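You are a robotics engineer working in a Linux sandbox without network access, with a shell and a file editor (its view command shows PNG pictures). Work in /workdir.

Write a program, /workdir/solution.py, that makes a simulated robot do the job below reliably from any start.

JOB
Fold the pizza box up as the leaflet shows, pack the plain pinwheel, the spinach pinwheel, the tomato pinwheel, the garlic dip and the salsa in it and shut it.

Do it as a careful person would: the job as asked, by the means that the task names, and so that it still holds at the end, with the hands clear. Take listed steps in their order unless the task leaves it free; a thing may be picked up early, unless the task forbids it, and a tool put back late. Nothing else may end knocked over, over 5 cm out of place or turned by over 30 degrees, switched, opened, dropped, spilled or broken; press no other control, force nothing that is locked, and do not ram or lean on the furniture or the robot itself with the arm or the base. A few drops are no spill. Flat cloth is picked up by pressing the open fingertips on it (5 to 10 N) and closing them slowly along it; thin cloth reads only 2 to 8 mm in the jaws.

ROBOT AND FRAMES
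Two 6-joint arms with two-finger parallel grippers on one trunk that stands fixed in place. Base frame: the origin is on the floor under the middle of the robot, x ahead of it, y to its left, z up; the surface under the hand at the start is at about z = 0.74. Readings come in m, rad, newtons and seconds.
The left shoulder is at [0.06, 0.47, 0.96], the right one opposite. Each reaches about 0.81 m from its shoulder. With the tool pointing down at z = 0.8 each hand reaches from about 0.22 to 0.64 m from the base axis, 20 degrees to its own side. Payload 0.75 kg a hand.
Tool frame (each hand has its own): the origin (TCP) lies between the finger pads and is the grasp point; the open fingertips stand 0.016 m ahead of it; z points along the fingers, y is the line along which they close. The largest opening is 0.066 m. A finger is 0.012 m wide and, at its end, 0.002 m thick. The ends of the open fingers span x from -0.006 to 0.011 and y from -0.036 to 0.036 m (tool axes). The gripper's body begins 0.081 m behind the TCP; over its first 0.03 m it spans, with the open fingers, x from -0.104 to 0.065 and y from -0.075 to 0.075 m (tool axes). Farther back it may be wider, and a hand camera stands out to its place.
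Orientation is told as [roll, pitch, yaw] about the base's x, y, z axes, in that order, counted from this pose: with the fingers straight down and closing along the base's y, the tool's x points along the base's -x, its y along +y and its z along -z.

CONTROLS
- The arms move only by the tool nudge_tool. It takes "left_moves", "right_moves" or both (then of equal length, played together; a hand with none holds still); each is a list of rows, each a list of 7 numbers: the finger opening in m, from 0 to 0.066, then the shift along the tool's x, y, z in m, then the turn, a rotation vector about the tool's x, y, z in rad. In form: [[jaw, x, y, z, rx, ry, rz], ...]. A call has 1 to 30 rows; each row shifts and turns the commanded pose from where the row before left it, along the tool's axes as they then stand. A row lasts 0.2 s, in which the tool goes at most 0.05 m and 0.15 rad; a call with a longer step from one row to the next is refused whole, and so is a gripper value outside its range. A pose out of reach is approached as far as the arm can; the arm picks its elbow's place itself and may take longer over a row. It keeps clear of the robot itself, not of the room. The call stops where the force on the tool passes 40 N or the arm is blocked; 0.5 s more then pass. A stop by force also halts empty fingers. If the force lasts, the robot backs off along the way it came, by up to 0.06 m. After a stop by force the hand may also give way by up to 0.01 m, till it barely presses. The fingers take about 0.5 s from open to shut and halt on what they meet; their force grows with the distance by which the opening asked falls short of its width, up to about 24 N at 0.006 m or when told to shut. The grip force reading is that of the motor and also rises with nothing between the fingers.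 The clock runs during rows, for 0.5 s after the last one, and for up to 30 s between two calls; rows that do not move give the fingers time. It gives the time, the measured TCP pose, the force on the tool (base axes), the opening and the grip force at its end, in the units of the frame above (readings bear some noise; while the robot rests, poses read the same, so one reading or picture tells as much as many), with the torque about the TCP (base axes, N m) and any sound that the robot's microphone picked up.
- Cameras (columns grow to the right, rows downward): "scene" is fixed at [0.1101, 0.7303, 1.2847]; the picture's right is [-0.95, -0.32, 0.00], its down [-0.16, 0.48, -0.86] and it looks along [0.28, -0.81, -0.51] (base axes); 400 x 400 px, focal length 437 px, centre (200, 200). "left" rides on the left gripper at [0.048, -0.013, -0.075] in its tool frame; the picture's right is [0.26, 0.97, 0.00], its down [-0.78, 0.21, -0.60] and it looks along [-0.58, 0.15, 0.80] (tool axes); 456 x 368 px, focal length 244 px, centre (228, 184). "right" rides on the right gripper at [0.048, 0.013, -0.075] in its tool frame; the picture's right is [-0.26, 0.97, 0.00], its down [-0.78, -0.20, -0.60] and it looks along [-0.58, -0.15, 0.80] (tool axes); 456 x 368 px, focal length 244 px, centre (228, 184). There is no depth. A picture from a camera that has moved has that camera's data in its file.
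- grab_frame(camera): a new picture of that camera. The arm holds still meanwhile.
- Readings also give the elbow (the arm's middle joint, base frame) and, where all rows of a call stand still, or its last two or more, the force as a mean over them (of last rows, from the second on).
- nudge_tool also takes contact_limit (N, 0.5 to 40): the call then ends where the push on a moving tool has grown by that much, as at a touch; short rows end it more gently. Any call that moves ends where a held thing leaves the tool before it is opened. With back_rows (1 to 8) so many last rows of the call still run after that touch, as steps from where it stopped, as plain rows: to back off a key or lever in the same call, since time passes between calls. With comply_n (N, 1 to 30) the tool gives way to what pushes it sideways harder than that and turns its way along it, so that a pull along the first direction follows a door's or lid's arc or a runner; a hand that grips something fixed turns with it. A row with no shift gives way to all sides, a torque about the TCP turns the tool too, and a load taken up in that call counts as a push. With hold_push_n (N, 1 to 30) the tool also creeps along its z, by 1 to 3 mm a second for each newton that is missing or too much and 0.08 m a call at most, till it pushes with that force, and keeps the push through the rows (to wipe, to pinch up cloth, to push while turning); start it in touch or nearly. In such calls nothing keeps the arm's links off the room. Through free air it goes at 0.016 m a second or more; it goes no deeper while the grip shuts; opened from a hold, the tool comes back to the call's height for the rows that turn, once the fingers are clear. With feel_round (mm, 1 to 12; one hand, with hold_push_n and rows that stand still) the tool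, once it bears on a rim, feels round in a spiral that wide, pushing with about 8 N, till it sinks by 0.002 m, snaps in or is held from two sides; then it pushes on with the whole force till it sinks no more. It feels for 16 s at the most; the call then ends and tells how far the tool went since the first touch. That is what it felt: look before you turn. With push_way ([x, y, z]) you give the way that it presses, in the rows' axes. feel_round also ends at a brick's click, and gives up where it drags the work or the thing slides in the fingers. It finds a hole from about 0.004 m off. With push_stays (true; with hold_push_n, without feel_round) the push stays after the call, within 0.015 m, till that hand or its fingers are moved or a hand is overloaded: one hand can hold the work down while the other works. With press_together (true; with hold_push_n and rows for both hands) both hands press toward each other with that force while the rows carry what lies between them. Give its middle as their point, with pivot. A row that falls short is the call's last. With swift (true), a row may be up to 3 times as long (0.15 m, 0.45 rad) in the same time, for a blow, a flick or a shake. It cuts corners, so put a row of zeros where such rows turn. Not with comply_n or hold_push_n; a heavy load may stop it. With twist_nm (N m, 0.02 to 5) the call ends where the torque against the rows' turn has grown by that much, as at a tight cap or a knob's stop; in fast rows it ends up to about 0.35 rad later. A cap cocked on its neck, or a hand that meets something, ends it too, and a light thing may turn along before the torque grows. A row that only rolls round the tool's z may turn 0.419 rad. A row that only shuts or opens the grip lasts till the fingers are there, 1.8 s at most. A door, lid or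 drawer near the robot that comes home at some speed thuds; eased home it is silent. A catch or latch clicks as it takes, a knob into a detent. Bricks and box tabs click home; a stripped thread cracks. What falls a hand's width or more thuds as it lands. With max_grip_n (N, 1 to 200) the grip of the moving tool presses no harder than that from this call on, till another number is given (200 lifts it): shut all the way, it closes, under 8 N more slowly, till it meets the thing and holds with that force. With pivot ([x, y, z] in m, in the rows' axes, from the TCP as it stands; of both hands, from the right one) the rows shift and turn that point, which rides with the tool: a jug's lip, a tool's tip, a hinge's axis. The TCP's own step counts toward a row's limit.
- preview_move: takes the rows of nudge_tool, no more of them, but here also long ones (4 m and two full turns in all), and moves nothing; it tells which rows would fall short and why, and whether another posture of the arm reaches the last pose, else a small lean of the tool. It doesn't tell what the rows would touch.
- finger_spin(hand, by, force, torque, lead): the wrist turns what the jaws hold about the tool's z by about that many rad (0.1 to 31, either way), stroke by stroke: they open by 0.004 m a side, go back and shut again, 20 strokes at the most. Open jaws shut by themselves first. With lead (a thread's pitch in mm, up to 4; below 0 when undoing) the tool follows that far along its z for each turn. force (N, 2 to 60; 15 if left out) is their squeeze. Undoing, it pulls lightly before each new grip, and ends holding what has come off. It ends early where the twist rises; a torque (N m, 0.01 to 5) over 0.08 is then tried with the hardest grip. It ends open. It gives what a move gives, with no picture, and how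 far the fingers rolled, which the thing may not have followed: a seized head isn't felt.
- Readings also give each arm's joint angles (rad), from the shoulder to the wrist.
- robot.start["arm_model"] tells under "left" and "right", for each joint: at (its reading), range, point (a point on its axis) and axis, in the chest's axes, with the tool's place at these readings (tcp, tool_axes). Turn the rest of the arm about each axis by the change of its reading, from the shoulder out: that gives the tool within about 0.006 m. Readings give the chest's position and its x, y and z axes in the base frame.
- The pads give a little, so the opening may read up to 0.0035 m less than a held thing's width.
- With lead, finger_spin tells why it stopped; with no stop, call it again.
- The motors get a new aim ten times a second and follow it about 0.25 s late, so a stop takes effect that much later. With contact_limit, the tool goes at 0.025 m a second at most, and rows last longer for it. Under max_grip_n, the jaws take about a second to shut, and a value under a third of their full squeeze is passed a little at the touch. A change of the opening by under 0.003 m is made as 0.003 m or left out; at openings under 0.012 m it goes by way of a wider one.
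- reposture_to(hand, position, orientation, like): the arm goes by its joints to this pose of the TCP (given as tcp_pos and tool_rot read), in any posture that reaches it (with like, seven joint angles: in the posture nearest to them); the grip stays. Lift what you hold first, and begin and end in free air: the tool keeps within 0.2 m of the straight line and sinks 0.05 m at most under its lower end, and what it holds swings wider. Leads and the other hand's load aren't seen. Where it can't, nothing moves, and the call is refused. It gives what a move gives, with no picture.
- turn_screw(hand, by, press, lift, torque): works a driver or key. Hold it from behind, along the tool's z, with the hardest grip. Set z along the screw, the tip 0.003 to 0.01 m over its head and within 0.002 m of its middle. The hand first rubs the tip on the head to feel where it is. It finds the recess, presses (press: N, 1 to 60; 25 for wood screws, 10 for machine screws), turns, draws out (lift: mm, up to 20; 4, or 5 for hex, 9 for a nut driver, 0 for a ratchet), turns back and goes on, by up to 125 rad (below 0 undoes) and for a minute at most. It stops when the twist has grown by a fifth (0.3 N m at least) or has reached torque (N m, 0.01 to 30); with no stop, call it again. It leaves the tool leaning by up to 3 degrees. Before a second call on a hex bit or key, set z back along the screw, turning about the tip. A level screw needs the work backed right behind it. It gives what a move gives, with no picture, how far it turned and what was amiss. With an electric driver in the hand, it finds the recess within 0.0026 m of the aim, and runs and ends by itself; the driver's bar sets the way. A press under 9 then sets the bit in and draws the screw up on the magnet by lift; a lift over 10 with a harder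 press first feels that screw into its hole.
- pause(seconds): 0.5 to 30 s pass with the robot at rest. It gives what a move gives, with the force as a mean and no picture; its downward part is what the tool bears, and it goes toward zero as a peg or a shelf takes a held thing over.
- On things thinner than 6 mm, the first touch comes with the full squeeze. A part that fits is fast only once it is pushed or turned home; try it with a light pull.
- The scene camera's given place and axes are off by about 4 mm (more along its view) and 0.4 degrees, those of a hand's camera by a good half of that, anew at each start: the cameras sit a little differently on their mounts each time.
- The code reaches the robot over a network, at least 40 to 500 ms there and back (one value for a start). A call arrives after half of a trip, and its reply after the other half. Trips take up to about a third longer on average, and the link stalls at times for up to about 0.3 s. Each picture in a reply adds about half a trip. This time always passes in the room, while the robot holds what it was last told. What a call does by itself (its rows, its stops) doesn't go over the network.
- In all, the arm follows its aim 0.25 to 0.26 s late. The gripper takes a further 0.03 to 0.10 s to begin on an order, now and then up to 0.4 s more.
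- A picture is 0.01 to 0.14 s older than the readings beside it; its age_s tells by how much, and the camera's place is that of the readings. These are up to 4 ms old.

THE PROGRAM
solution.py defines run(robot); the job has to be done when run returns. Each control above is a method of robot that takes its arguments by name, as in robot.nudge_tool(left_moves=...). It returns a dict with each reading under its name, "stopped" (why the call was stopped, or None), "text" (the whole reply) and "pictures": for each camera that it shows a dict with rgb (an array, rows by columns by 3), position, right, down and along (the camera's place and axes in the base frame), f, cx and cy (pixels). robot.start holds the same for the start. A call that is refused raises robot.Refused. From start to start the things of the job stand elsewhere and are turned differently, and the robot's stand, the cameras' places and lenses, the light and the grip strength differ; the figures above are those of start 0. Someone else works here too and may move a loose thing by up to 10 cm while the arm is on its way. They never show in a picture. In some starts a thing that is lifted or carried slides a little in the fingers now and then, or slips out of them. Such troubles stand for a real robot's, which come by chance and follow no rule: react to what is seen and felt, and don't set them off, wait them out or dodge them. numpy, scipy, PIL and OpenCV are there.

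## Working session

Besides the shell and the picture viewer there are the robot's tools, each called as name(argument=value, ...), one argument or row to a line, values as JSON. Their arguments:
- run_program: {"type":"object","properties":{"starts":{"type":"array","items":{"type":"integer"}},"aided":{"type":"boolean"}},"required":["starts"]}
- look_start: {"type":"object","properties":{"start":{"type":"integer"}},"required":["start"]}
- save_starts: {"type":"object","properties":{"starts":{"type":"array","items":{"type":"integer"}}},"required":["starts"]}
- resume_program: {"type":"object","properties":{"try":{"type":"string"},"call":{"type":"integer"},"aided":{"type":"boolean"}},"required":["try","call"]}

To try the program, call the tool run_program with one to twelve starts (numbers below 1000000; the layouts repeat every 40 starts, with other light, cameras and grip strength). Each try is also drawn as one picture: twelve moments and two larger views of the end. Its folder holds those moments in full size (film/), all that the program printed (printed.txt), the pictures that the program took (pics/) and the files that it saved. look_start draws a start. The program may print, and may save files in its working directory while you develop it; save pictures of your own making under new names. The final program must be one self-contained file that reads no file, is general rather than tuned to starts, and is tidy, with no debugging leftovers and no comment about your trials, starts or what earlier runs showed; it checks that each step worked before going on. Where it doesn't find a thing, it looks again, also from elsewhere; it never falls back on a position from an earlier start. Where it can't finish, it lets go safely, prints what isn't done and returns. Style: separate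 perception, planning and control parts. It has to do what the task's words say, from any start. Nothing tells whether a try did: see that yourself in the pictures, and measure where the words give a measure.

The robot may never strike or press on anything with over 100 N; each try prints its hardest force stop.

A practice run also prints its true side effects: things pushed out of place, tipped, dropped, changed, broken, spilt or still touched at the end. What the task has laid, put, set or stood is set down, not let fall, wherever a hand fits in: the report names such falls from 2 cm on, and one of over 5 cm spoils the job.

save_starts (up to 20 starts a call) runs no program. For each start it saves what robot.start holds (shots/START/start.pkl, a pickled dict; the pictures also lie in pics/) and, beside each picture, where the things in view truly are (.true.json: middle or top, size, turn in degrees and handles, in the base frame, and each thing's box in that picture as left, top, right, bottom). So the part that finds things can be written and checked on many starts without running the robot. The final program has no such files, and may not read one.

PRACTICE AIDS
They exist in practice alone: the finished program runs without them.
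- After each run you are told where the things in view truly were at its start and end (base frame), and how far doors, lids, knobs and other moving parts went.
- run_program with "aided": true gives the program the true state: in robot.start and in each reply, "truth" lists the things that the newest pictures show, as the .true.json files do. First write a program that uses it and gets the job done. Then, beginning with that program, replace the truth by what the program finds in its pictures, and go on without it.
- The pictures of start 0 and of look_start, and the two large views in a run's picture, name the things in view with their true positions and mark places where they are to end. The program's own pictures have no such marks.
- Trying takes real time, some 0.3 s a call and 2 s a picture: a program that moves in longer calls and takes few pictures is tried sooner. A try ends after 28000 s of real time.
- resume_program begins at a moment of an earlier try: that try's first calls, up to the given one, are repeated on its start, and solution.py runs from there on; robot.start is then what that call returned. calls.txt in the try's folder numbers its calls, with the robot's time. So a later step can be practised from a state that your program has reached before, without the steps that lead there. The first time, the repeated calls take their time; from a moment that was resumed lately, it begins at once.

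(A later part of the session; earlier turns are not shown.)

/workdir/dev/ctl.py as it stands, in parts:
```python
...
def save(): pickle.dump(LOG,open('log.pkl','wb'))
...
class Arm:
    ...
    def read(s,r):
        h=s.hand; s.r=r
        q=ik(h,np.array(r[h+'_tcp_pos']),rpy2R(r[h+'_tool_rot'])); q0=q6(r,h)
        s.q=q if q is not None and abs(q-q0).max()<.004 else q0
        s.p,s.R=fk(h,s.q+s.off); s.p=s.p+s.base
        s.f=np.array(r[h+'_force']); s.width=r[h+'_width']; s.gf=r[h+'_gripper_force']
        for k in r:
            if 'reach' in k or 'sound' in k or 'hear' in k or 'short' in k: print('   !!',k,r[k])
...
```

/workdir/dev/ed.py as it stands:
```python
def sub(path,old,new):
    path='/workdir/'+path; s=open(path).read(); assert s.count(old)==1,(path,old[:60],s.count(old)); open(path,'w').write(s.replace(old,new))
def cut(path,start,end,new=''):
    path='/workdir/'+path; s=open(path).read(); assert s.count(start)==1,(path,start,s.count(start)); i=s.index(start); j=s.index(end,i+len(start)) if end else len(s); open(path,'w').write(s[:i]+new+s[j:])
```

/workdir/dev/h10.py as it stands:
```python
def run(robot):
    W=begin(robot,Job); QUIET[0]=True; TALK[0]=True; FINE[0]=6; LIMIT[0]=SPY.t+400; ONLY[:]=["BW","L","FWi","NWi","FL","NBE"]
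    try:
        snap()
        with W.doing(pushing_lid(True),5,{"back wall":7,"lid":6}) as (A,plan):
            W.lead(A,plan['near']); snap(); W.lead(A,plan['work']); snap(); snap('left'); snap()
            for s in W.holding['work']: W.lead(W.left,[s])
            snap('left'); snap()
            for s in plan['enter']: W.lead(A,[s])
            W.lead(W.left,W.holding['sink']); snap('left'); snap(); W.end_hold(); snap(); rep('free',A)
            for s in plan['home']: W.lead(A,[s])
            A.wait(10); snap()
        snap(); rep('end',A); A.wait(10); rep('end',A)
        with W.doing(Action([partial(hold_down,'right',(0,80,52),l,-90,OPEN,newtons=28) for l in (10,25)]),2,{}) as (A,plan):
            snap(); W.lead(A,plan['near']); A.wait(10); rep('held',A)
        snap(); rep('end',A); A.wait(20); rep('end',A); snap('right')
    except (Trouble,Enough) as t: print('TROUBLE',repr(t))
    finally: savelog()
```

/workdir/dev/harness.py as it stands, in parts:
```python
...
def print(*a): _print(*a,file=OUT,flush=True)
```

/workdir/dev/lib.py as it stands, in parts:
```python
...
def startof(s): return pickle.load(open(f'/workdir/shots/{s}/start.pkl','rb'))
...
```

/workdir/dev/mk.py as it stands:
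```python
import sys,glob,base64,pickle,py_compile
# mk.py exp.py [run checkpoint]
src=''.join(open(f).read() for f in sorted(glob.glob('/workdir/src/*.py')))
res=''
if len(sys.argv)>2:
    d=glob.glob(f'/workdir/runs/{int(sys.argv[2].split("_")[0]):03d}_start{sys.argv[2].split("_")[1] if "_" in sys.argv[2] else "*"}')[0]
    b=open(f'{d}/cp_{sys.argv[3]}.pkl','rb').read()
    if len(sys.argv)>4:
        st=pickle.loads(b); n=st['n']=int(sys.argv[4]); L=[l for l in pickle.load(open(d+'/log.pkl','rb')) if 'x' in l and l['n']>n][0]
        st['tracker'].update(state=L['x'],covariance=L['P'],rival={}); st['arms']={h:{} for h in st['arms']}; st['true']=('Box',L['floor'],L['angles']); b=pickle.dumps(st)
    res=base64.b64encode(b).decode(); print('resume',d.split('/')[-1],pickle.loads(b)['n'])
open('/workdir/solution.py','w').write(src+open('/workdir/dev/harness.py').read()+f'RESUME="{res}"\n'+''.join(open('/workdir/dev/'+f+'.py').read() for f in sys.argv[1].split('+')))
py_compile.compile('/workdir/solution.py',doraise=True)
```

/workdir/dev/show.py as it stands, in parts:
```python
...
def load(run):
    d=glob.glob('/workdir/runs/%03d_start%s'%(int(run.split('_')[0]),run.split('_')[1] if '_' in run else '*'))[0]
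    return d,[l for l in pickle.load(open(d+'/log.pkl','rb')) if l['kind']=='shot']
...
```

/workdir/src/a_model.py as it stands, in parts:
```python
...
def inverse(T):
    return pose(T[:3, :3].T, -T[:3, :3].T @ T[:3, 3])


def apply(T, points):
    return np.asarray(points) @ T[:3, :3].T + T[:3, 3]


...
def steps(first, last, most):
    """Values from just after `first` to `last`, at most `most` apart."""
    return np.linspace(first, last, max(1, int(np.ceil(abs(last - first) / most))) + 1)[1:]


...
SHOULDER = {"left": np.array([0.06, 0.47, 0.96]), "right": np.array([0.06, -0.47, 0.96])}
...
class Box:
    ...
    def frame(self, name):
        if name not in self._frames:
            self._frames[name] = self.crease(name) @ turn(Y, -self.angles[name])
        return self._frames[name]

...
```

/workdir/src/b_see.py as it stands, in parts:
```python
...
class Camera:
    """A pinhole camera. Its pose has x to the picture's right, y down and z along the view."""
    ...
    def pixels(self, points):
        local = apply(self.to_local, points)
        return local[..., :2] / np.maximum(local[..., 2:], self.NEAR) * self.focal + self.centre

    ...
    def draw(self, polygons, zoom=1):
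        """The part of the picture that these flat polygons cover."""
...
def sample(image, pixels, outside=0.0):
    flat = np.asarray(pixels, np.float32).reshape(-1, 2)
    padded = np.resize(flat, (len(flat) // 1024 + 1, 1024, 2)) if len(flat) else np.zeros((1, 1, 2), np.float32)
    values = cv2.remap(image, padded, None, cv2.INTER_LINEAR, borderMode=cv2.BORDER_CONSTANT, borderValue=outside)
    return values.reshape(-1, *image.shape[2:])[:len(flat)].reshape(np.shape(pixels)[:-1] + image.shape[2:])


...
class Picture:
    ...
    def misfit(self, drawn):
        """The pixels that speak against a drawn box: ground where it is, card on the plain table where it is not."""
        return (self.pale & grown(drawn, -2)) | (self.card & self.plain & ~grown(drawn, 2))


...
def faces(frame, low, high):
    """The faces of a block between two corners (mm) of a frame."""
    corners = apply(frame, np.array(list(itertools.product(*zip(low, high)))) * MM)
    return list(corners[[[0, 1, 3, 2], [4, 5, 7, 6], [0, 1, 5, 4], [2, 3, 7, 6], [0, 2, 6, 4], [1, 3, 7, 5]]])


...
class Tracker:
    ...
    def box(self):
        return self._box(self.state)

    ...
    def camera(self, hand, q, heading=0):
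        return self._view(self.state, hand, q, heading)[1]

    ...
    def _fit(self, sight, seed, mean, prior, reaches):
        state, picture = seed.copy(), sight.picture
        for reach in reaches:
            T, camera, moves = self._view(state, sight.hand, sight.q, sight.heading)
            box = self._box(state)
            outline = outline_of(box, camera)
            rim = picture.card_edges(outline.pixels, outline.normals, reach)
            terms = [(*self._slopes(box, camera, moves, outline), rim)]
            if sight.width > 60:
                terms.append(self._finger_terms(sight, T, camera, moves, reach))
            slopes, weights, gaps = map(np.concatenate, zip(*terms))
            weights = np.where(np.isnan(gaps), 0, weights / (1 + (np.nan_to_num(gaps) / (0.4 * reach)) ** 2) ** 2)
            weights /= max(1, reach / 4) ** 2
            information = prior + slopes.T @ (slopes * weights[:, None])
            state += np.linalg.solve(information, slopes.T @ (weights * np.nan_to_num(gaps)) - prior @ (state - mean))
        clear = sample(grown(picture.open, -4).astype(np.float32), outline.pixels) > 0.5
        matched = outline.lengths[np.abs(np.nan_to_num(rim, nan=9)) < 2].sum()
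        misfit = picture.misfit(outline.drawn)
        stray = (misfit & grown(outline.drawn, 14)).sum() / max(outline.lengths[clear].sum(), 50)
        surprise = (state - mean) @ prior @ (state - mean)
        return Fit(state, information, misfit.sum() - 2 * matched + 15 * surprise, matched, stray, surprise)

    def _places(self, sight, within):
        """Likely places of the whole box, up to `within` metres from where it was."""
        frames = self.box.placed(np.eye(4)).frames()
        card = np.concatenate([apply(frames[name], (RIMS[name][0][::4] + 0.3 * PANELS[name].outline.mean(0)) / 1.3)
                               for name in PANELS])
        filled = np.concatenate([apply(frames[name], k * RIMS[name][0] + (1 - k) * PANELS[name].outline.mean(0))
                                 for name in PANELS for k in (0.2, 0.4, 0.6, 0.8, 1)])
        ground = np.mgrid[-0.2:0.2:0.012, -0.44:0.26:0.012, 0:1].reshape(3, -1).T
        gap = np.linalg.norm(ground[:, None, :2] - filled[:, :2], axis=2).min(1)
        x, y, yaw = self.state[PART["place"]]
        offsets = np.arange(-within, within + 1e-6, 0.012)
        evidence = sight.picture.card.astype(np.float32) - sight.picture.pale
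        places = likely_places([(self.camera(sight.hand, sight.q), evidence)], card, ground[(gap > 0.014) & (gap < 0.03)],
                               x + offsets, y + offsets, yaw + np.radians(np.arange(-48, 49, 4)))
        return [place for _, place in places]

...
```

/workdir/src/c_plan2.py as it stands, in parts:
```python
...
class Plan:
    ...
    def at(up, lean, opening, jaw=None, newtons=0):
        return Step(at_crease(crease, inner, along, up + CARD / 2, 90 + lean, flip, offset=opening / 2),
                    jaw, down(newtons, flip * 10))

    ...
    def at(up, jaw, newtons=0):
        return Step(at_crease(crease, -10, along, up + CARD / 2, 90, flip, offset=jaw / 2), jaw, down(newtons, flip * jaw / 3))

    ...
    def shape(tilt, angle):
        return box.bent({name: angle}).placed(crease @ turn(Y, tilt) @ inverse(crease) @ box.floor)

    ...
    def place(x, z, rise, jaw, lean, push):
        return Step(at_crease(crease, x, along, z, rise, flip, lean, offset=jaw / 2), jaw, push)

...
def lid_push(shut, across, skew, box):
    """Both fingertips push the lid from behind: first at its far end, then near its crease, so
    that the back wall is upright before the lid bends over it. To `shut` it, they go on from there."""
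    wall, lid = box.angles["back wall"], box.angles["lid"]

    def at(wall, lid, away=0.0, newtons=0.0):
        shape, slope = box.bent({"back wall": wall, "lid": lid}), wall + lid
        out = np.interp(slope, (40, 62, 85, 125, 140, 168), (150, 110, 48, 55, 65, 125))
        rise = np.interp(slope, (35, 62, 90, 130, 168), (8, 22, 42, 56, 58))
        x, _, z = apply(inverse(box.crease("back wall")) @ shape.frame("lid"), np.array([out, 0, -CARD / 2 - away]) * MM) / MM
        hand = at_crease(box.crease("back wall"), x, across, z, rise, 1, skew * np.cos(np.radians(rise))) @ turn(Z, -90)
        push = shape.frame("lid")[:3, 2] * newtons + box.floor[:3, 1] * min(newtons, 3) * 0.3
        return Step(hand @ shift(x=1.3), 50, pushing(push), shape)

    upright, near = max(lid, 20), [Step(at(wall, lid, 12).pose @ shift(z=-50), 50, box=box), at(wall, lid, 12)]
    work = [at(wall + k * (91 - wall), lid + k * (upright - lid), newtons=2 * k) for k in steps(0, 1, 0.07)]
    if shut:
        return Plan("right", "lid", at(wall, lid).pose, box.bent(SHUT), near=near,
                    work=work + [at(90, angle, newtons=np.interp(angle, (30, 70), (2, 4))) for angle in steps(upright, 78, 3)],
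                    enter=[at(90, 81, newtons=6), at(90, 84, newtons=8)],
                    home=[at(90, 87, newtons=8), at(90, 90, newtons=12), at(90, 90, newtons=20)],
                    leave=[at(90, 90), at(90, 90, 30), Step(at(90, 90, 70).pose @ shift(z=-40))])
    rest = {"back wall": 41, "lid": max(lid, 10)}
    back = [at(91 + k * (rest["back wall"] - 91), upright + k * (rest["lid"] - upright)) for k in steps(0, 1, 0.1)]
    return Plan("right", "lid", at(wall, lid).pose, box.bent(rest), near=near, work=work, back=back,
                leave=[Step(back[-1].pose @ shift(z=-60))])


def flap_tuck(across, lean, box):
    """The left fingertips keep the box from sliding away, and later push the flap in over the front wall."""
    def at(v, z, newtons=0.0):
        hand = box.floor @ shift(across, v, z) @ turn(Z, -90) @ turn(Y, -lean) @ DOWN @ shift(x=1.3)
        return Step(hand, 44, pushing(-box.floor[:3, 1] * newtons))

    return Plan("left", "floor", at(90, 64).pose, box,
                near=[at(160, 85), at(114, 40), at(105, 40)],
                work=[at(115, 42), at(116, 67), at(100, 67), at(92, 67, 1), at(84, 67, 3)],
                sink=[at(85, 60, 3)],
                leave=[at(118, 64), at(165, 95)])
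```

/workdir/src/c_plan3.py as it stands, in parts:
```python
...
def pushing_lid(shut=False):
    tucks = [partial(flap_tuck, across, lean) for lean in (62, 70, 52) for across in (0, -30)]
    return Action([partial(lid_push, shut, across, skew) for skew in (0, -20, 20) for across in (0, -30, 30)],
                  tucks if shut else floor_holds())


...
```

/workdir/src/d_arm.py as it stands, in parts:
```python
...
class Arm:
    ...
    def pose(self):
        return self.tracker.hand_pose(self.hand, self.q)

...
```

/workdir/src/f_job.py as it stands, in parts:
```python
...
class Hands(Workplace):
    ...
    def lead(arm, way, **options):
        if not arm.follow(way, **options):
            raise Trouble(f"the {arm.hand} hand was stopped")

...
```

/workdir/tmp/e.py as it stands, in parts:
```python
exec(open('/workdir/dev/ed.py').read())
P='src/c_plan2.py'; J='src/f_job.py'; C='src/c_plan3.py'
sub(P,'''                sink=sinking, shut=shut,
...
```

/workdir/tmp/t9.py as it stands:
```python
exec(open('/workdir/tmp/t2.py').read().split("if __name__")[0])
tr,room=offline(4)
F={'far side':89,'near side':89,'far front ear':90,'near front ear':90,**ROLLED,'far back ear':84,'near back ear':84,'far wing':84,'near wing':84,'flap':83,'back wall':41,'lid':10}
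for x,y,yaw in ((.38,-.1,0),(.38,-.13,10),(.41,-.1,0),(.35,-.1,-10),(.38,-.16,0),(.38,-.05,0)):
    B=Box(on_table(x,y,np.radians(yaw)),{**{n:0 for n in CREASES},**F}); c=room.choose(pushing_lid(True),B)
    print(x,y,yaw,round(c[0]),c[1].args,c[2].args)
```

```bash
cd /workdir && cat > tmp/p.py <<'EOF'
exec(open('/workdir/dev/ed.py').read())
sub('src/c_plan2.py','(40, 62, 85, 125, 140, 168), (150, 110, 48, 55, 65, 125))','(40, 62, 85, 125, 165), (150, 110, 48, 55, 66))')
sub('src/c_plan2.py','(8, 22, 42, 56, 58))','(8, 22, 42, 56, 62))')
sub('src/c_plan2.py','''(30, 70), (2, 4))) for angle in steps(upright, 78, 3)],
                    enter=[at(90, 81, newtons=6), at(90, 84, newtons=8)],
                    home=[at(90, 87, newtons=8), at(90, 90, newtons=12), at(90, 90, newtons=20)],''','''(30, 70), (2, 4))) for angle in steps(upright, 72, 3)],
                    enter=[at(90, 77, newtons=5), at(90, 82, newtons=7)], sink=[at(90, 86, newtons=8)],
                    home=[at(90, 90, newtons=9), at(90, 90, newtons=20)],''')
sub('src/c_plan2.py','''at(90, 64).pose, box,
                near=[at(160, 85), at(114, 40), at(105, 40)],
                work=[at(115, 42), at(116, 67), at(100, 67), at(92, 67, 1), at(84, 67, 3)],
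                sink=[at(85, 60, 3)],
                leave=[at(118, 64), at(165, 95)])''','''at(88, 61).pose, box,
                near=[at(160, 95), at(114, 42), at(105, 40)],
                work=[at(115, 42), at(115, 61), at(102, 61), at(93, 61, 1), at(85, 61, 2)],
                ease=[at(93, 61, 1)], leave=[at(118, 64), at(165, 105)])''')
sub('src/c_plan3.py','for lean in (62, 70, 52)','for lean in (36, 41)')
sub('dev/h10.py',"W.lead(W.left,W.holding['sink']);","W.lead(W.left,W.holding['ease']); W.lead(A,plan['sink']);")
EOF
python3 tmp/p.py; python3 tmp/t9.py; python3 dev/mk.py h10 58_0 f
```

```text
0.38 -0.1 0 14 (True, 0, 0) (0, 36)
0.38 -0.13 10 14 (True, 0, 0) (0, 36)
0.41 -0.1 0 14 (True, 0, 0) (0, 36)
0.35 -0.1 -10 14 (True, 0, 0) (0, 36)
0.38 -0.16 0 14 (True, 0, 0) (0, 36)
0.38 -0.05 0 14 (True, 0, 0) (0, 36)
resume 058_start0 538
```

resume_program(
  try="058_start0",
  call=538,
  aided=true,
)

```text
start 0: the program ran to its end; ended at 1498 s after 56 calls; force stops 0; side effects: none; picture: runs/060_start0/film.png
truly, at the start (base frame, m): pizza box middle [0.331, -0.102, 0.741], turned -175.0 degrees; plain pinwheel middle [0.568, 0.243, 0.754], turned -93.0 degrees; pizza box inside top [0.331, -0.103, 0.743], turned -175.0 degrees; spinach pinwheel middle [0.483, 0.247, 0.754], turned -23.0 degrees; tomato pinwheel middle [0.399, 0.252, 0.754], turned 47.0 degrees; garlic dip middle [0.524, 0.163, 0.754], turned 87.0 degrees; salsa middle [0.434, 0.168, 0.754], turned 87.0 degrees; pizza box front wall middle [0.321, 0.024, 0.741], turned to -0.0 degrees (shut 90.0, open 0.0); pizza box right side middle [0.211, -0.111, 0.741], turned to 0.0 degrees (shut 90.0, open 0.0); pizza box right front ear middle [0.2, 0.016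, 0.741], turned to -0.0 degrees (shut 90.0, open 0.0); pizza box wall top middle [0.319, 0.052, 0.741], turned to -0.0 degrees (shut 90.0, open 0.0); pizza box inner wall middle [0.317, 0.079, 0.741], turned to 0.0 degrees (shut 90.0, open 0.0); pizza box left side middle [0.452, -0.092, 0.741], turned to 0.0 degrees (shut 90.0, open 0.0); pizza box left front ear middle [0.442, 0.035, 0.741], turned to -0.0 degrees (shut 90.0, open 0.0); pizza box back wall middle [0.341, -0.228, 0.741], turned to -0.0 degrees (shut 90.0, open 0.0); pizza box right back ear middle [0.221, -0.237, 0.741], turned to 0.0 degrees (shut 90.0, open 0.0)
truly, at the end (base frame, m): pizza box middle [0.374, -0.099, 0.741], turned 178.0 degrees; plain pinwheel middle [0.569, 0.244, 0.754], turned -93.0 degrees; pizza box inside top [0.374, -0.101, 0.743], turned 178.0 degrees; spinach pinwheel middle [0.484, 0.249, 0.754], turned -23.0 degrees; tomato pinwheel middle [0.399, 0.253, 0.754], turned 47.0 degrees; garlic dip middle [0.524, 0.164, 0.754], turned 87.0 degrees; salsa middle [0.434, 0.169, 0.754], turned 87.0 degrees; pizza box lid middle [0.373, -0.106, 0.787], turned to 94.0 degrees (shut 90.0, open 0.0); small orange t-shirt middle [0.422, 0.468, 0.772], its own corners (two of the hem, then the upper outer ends) [[0.501, 0.473, 0.741], [0.429, 0.465, 0.741], [0.373, 0.567, 0.741], [0.477, 0.391, 0.741]], the middle of its top edge [0.338, 0.491, 0.745], 20% lying open; pizza box wall top middle [0.376, -0.001, 0.791], turned to 86.8 degrees (shut 90.0, open 0.0); pizza box back wall middle [0.371, -0.202, 0.766], turned to 87.9 degrees (shut 90.0, open 0.0); pizza box right lid wing middle [0.281, -0.101, 0.768], turned to 87.9 degrees (shut 90.0, open 0.0); pizza box right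 side middle [0.277, -0.097, 0.766], turned to 89.6 degrees (shut 90.0, open 0.0); pizza box left lid wing middle [0.466, -0.106, 0.768], turned to 87.9 degrees (shut 90.0, open 0.0); pizza box left side middle [0.47, -0.102, 0.766], turned to 89.6 degrees (shut 90.0, open 0.0); pizza box inner wall middle [0.376, -0.005, 0.767], turned to 92.4 degrees (shut 90.0, open 0.0)
truly, parts that move: pizza box front wall turns from 90 (shut) to 0 (open) degrees: -0 at the start, -0 to 89.6 on the way, 89.4 at the end; pizza box right side turns from 90 (shut) to 0 (open) degrees: 0 at the start, 0 to 89.6 on the way, 89.6 at the end; pizza box right front ear turns from 90 (shut) to 0 (open) degrees: -0 at the start, -0 to -0 on the way, -0 at the end; pizza box wall top turns from 90 (shut) to 0 (open) degrees: -0 at the start, -0 to 86.8 on the way, 86.8 at the end; pizza box inner wall turns from 90 (shut) to 0 (open) degrees: 0 at the start, 0 to 92.4 on the way, 92.4 at the end; pizza box left side turns from 90 (shut) to 0 (open) degrees: 0 at the start, 0 to 89.6 on the way, 89.6 at the end; pizza box left front ear turns from 90 (shut) to 0 (open) degrees: -0 at the start, -0 to -0 on the way, -0 at the end; pizza box back wall turns from 90 (shut) to 0 (open) degrees: -0 at the start, -0 to 90.5 on the way, 87.9 at the end
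```

```bash
cd /workdir && sed 's/FWi=8. //; s/NWi=8.//' $(ls -d runs/*_start0 | tail -1)/out.txt | cut -c1-135
```

```text
539 == lid_push[True, 0, 0] flap_tuck[0, 36] spare 14 t=1390 
543    . l w43.9 g0 (-25 110 41.2) (19 110 41.4) [371 -106 -1.8d] BW=41 L=11 FL=82 NBE=86 
546    . r w49.9 g0 (29 -221 125.3) (-21 -222 125.6) [371 -107 -1.9d] BW=40 L=11 FL=82 NBE=86 
548    . r w49.9 g0 (27 -138 113.8) (-22 -139 114.3) [371 -107 -1.8d] BW=63 L=13 FL=82 NBE=88 
549    . r w49.9 g0 (24 -94 99.6) (-26 -95 99.9) [371 -107 -1.8d] BW=84 L=16 FL=82 NBE=89 
550    . r w49.9 g0 (24 -70 97.6) (-26 -71 98.0) [371 -107 -1.7d] BW=90 L=30 FL=82 NBE=90 
551    . r w49.9 g0 (24 -56 90.2) (-26 -57 90.9) [371 -106 -1.4d] BW=90 L=46 FL=82 NBE=90 
552    . r w49.9 g0 (23 -43 76.4) (-27 -44 76.6) [371 -106 -1.4d] BW=90 L=65 FL=82 NBE=90 
553    . r w49.9 g0 (23 -38 68.1) (-27 -39 68.3) [371 -106 -1.4d] BW=90 L=75 FL=82 NBE=90 
557    . l w43.9 g0 (-23 119 43.0) (21 120 43.1) [370 -104 -1.4d] BW=90 L=76 FL=82 NBE=90 
558    . l w43.9 g0 (-23 120 61.9) (21 121 62.0) [370 -103 -1.5d] BW=90 L=76 FL=82 NBE=90 
559    . l w43.9 g0 (-26 105 62.6) (18 105 62.5) [370 -103 -1.5d] BW=90 L=76 FL=86 NBE=90 
560    . l w43.9 g0 (-26 93 63.1) (18 94 63.0) [370 -103 -1.5d] BW=90 L=76 FL=104 NBE=90 
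561    . l w43.9 g0 (-29 83 62.7) (15 84 62.4) [370 -103 -1.4d] BW=90 L=76 FL=121 NBE=90 
564    . r w49.7 g0 (23 -37 67.5) (-27 -38 67.5) [371 -103 -1.4d] BW=90 L=76 FL=120 NBE=90 
565    . r w49.9 g0 (23 -37 66.6) (-27 -38 66.4) [372 -102 -1.4d] BW=90 L=77 FL=119 NBE=90 
566    . l w43.9 g0 (-30 90 55.5) (14 90 54.9) [373 -101 -1.4d] BW=90 L=81 FL=117 NBE=90 
567    . r w50.2 g1 (24 -36 63.4) (-27 -37 63.0) [373 -101 -1.1d] BW=90 L=81 FL=117 NBE=90 
571 free r w50.2 g1 (24 -37 63.4) (-26 -39 63.0) [373 -99 -1.7d] BW=88 L=94 FL=86 NBE=90 
572    . r w49.9 g0 (23 -37 53.9) (-27 -39 53.4) [373 -99 -1.7d] BW=88 L=94 FL=86 NBE=90 
573    . r w49.9 g0 (23 -36 54.8) (-27 -39 53.4) [373 -99 -1.7d] BW=88 L=94 FL=86 NBE=90 
576    . r w49.9 g0 (26 -61 155.5) (-24 -62 155.8) [374 -99 -1.4d] BW=88 L=94 FL=86 NBE=90 
577 end r w49.9 g0 (26 -61 155.5) (-24 -62 155.8) [374 -99 -1.4d] BW=88 L=94 FL=86 NBE=90 
578 end r w49.9 g0 (28 -61 159.0) (-22 -61 159.1) [374 -99 -1.4d] BW=88 L=94 FL=86 NBE=90 
578 == hold_down[(0, 80, 52), 10, -90, 66.0]  spare 14 t=1449 
581   #14 r diff m655 s8.2 z1 err 0 4 0.4d L=94-5~6 FL=86+4~2 FBE=90-4~4 NBE=90-6~3
582   #15 r diff* m655 s8.0 z1 err 1 5 0.3d L=94-5~6 FL=86+4~2 FBE=90-4~4 NBE=90-6~3
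584   #16 r diff* m652 s2.8 z1 err 1 4 0.8d L=94-4~6 FL=86+4~2 FBE=90-4~4 NBE=90-11~3 -7~2
586   #17 r diff* m713 s2.5 z1 err 0 5 0.7d L=94-3~6 FL=86+4~2 FBE=90-11~4 NBE=90-12~3
588   #18 r diff* m599 s1.9 z3 err 0 5 0.7d FL=86+4~2 FBE=90-4~4 NBE=90-13~3 -12~2
590   #19 r diff* m621 s2.3 z0 err 1 5 0.6d FL=86+4~2 FBE=90-4~4 NBE=90-13~3
592   #20 r diff* m1126 s1.6 z1 err -1 5 0.8d FL=86+4~2 FBE=90-11~4 NBE=90-12~3
594   #21 r diff* m790 s2.1 z1 err 0 6 1.3d L=94-6~6 FL=86+4~2 FBE=90-4~4 NBE=90-10~3
TROUBLE Trouble('the box is not to be seen')
```

```bash
cd /workdir; python3 dev/show.py 60_0 2 1 14 18 13r 3r
```

```text
(no output)
```

View /workdir/tmp/m.png

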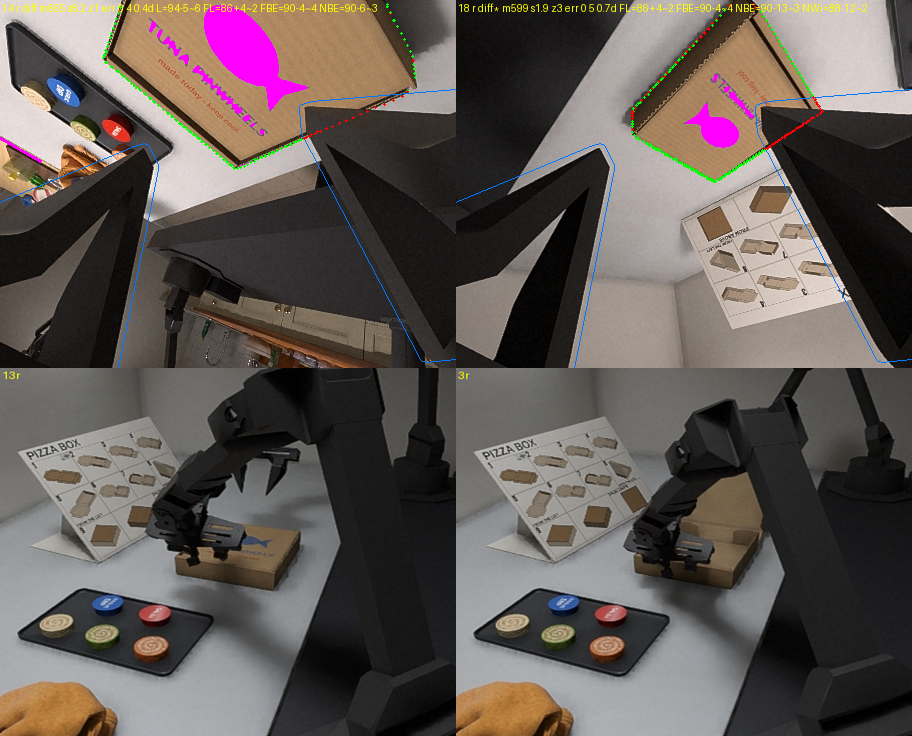

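```bash
cd /workdir && cat > tmp/p.py <<'EOF'
exec(open('/workdir/dev/ed.py').read())
sub('src/b_see.py','''        misfit = picture.misfit(outline.drawn)
''','''        misfit = picture.misfit(outline.drawn) & (camera.draw(self._coloured(box, camera)) == 0)
''')
sub('src/b_see.py','''    def _places(self, sight, within):''','''    def _coloured(self, box, camera):
        """Where the box need not look like card: the print on its lid, and what may be packed in it."""
        lid = box.frame("lid")
        return ((faces(lid, (15, -80, 0), (180, 80, 0))[:5] if apply(inverse(lid), camera.place[:3, 3])[2] < 0 else [])
                + (faces(box.floor, (-85, -85, 0), (85, 85, 22)) if self.locked else []))

    def _places(self, sight, within):''')
EOF
python3 tmp/p.py; cat dev/lib.py | cut -c1-220 | head -24; cat > tmp/t12.py <<'EOF'
exec(open('/workdir/dev/lib.py').read())
import json
N=['plain pinwheel','spinach pinwheel','tomato pinwheel','garlic dip','salsa']
W=Image.new('RGB',(20*56,5*56)); D=[]
for s in range(20):
    st=startof(s); T={}
    for f in glob.glob(f'shots/{s}/pics/*.true.json'):
        d=json.load(open(f)); d=d if isinstance(d,list) else d.get('things',d)
        for t in d: T[t['name']]=t
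    p=st['pictures']['left']; cam=Camera(pose(np.array([p['right'],p['down'],p['along']]).T,p['position']),(p['f'],np.array([p['cx'],p['cy']])-.5,p['rgb'].shape[:2]))
    for k,n in enumerate(N):
        c=np.array(T[n]['centre']); g=c+np.mgrid[-56:56:2,-56:56:2,10:11].transpose(1,2,3,0)[:,:,0]*1e-3
        W.paste(Image.fromarray(sample(p['rgb'],cam.pixels(g))),(s*56,k*56))
    D.append([np.linalg.norm(np.array(T[n]['centre'][:2])-SHOULDER['left'][:2]) for n in N]); t=T['black serving tray']
    print(s,np.round(D[-1],2).tolist(),t['centre'][:2],t['yaw'],end=' | ' if s%2==0 else '\n')
W.save('tmp/m.png')
EOF
python3 tmp/t12.py
```

```text
import glob,pickle,time,json,sys
exec(''.join(open(f).read() for f in sorted(glob.glob('/workdir/src/*.py'))))
from PIL import Image, ImageDraw
np.set_printoptions(precision=1,suppress=True,linewidth=170)
SHORT={n:''.join(w[0] for w in n.split()).upper() for n in CREASES}; SHORT.update({'far wing':'FWi','near wing':'NWi','flap':'FL'})
def overlay(tr,sight,rgb,state=None,tag=''):
    state=tr.state if state is None else state
    cam=tr._view(state,sight.hand,sight.q,sight.heading)[1]; o=outline_of(tr._box(state),cam); im=rgb.copy(); P=sight.picture
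    im[P.misfit(o.drawn)]=(255,0,255)
    e=~P.open&grown(P.open,1); im[e]=(0,120,255)
    g=P.card_edges(o.pixels,o.normals,3)
    for p,x in zip(o.pixels,g): cv2.circle(im,tuple(int(round(v*8)) for v in p),8,(255,0,0) if not abs(x)<2 else (0,255,0),-1,shift=3)
    im=Image.fromarray(im); ImageDraw.Draw(im).text((2,2),tag,fill=(255,255,0)); return im
def montage(ims,cols=3,sc=1,out='/workdir/tmp/m.png'):
    w,h=int(456*sc),int(368*sc); W=Image.new('RGB',(w*cols,h*((len(ims)+cols-1)//cols)))
    for k,im in enumerate(ims): W.paste(im.resize((w,h),Image.LANCZOS),((k%cols)*w,(k//cols)*h))
    W.save(out)
def startof(s): return pickle.load(open(f'/workdir/shots/{s}/start.pkl','rb'))
def why(room,action,box,top=6):
    out=[]
    for hold in (action.holds or [None])[:2]:
      H=hold and hold(box)
      for o in ([hold] if hold else [])+list(action.options):
        plan=o(box); q=None; m={}Traceback (most recent call last):
  File "/workdir/tmp/t12.py", line 14, in <module>
    D.append([np.linalg.norm(np.array(T[n]['centre'][:2])-SHOULDER['left'][:2]) for n in N]); t=T['black serving tray']
                                                                                                ~^^^^^^^^^^^^^^^^^^^^^^
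KeyError: 'black serving tray'
```

View /workdir/tmp/m.png

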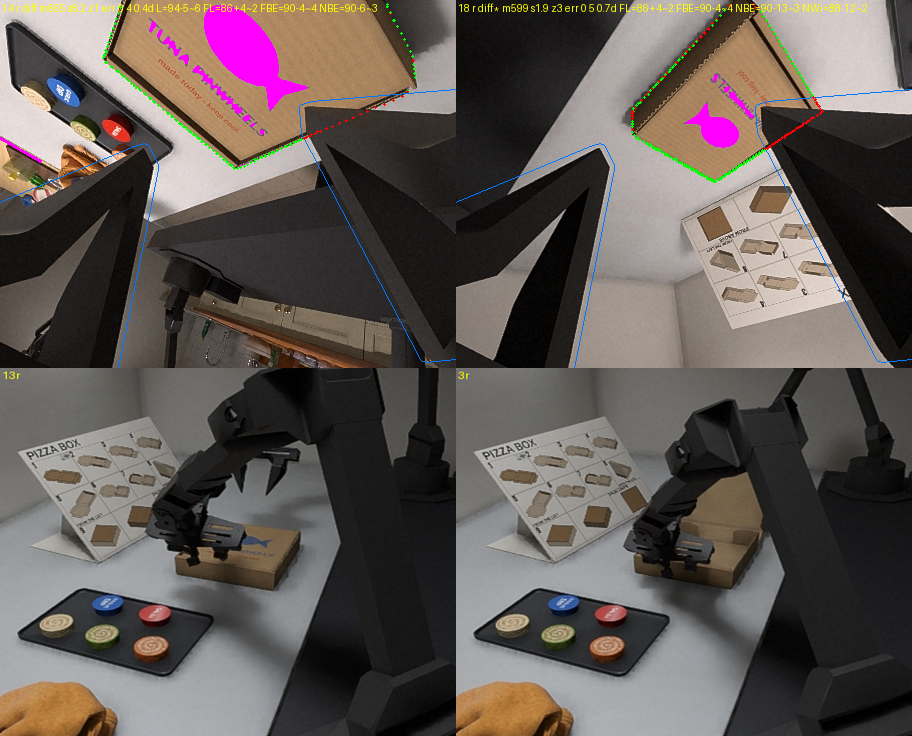

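```bash
cd /workdir && ls && wc -l src/*.py
```

```text
__pycache__
dev
pics
runs
shots
solution.py
src
start0
tmp
  235 src/a_model.py
  549 src/b_see.py
  255 src/c_plan.py
  214 src/c_plan2.py
  102 src/c_plan3.py
  179 src/d_arm.py
  125 src/e_work.py
  264 src/f_job.py
 1923 total
```

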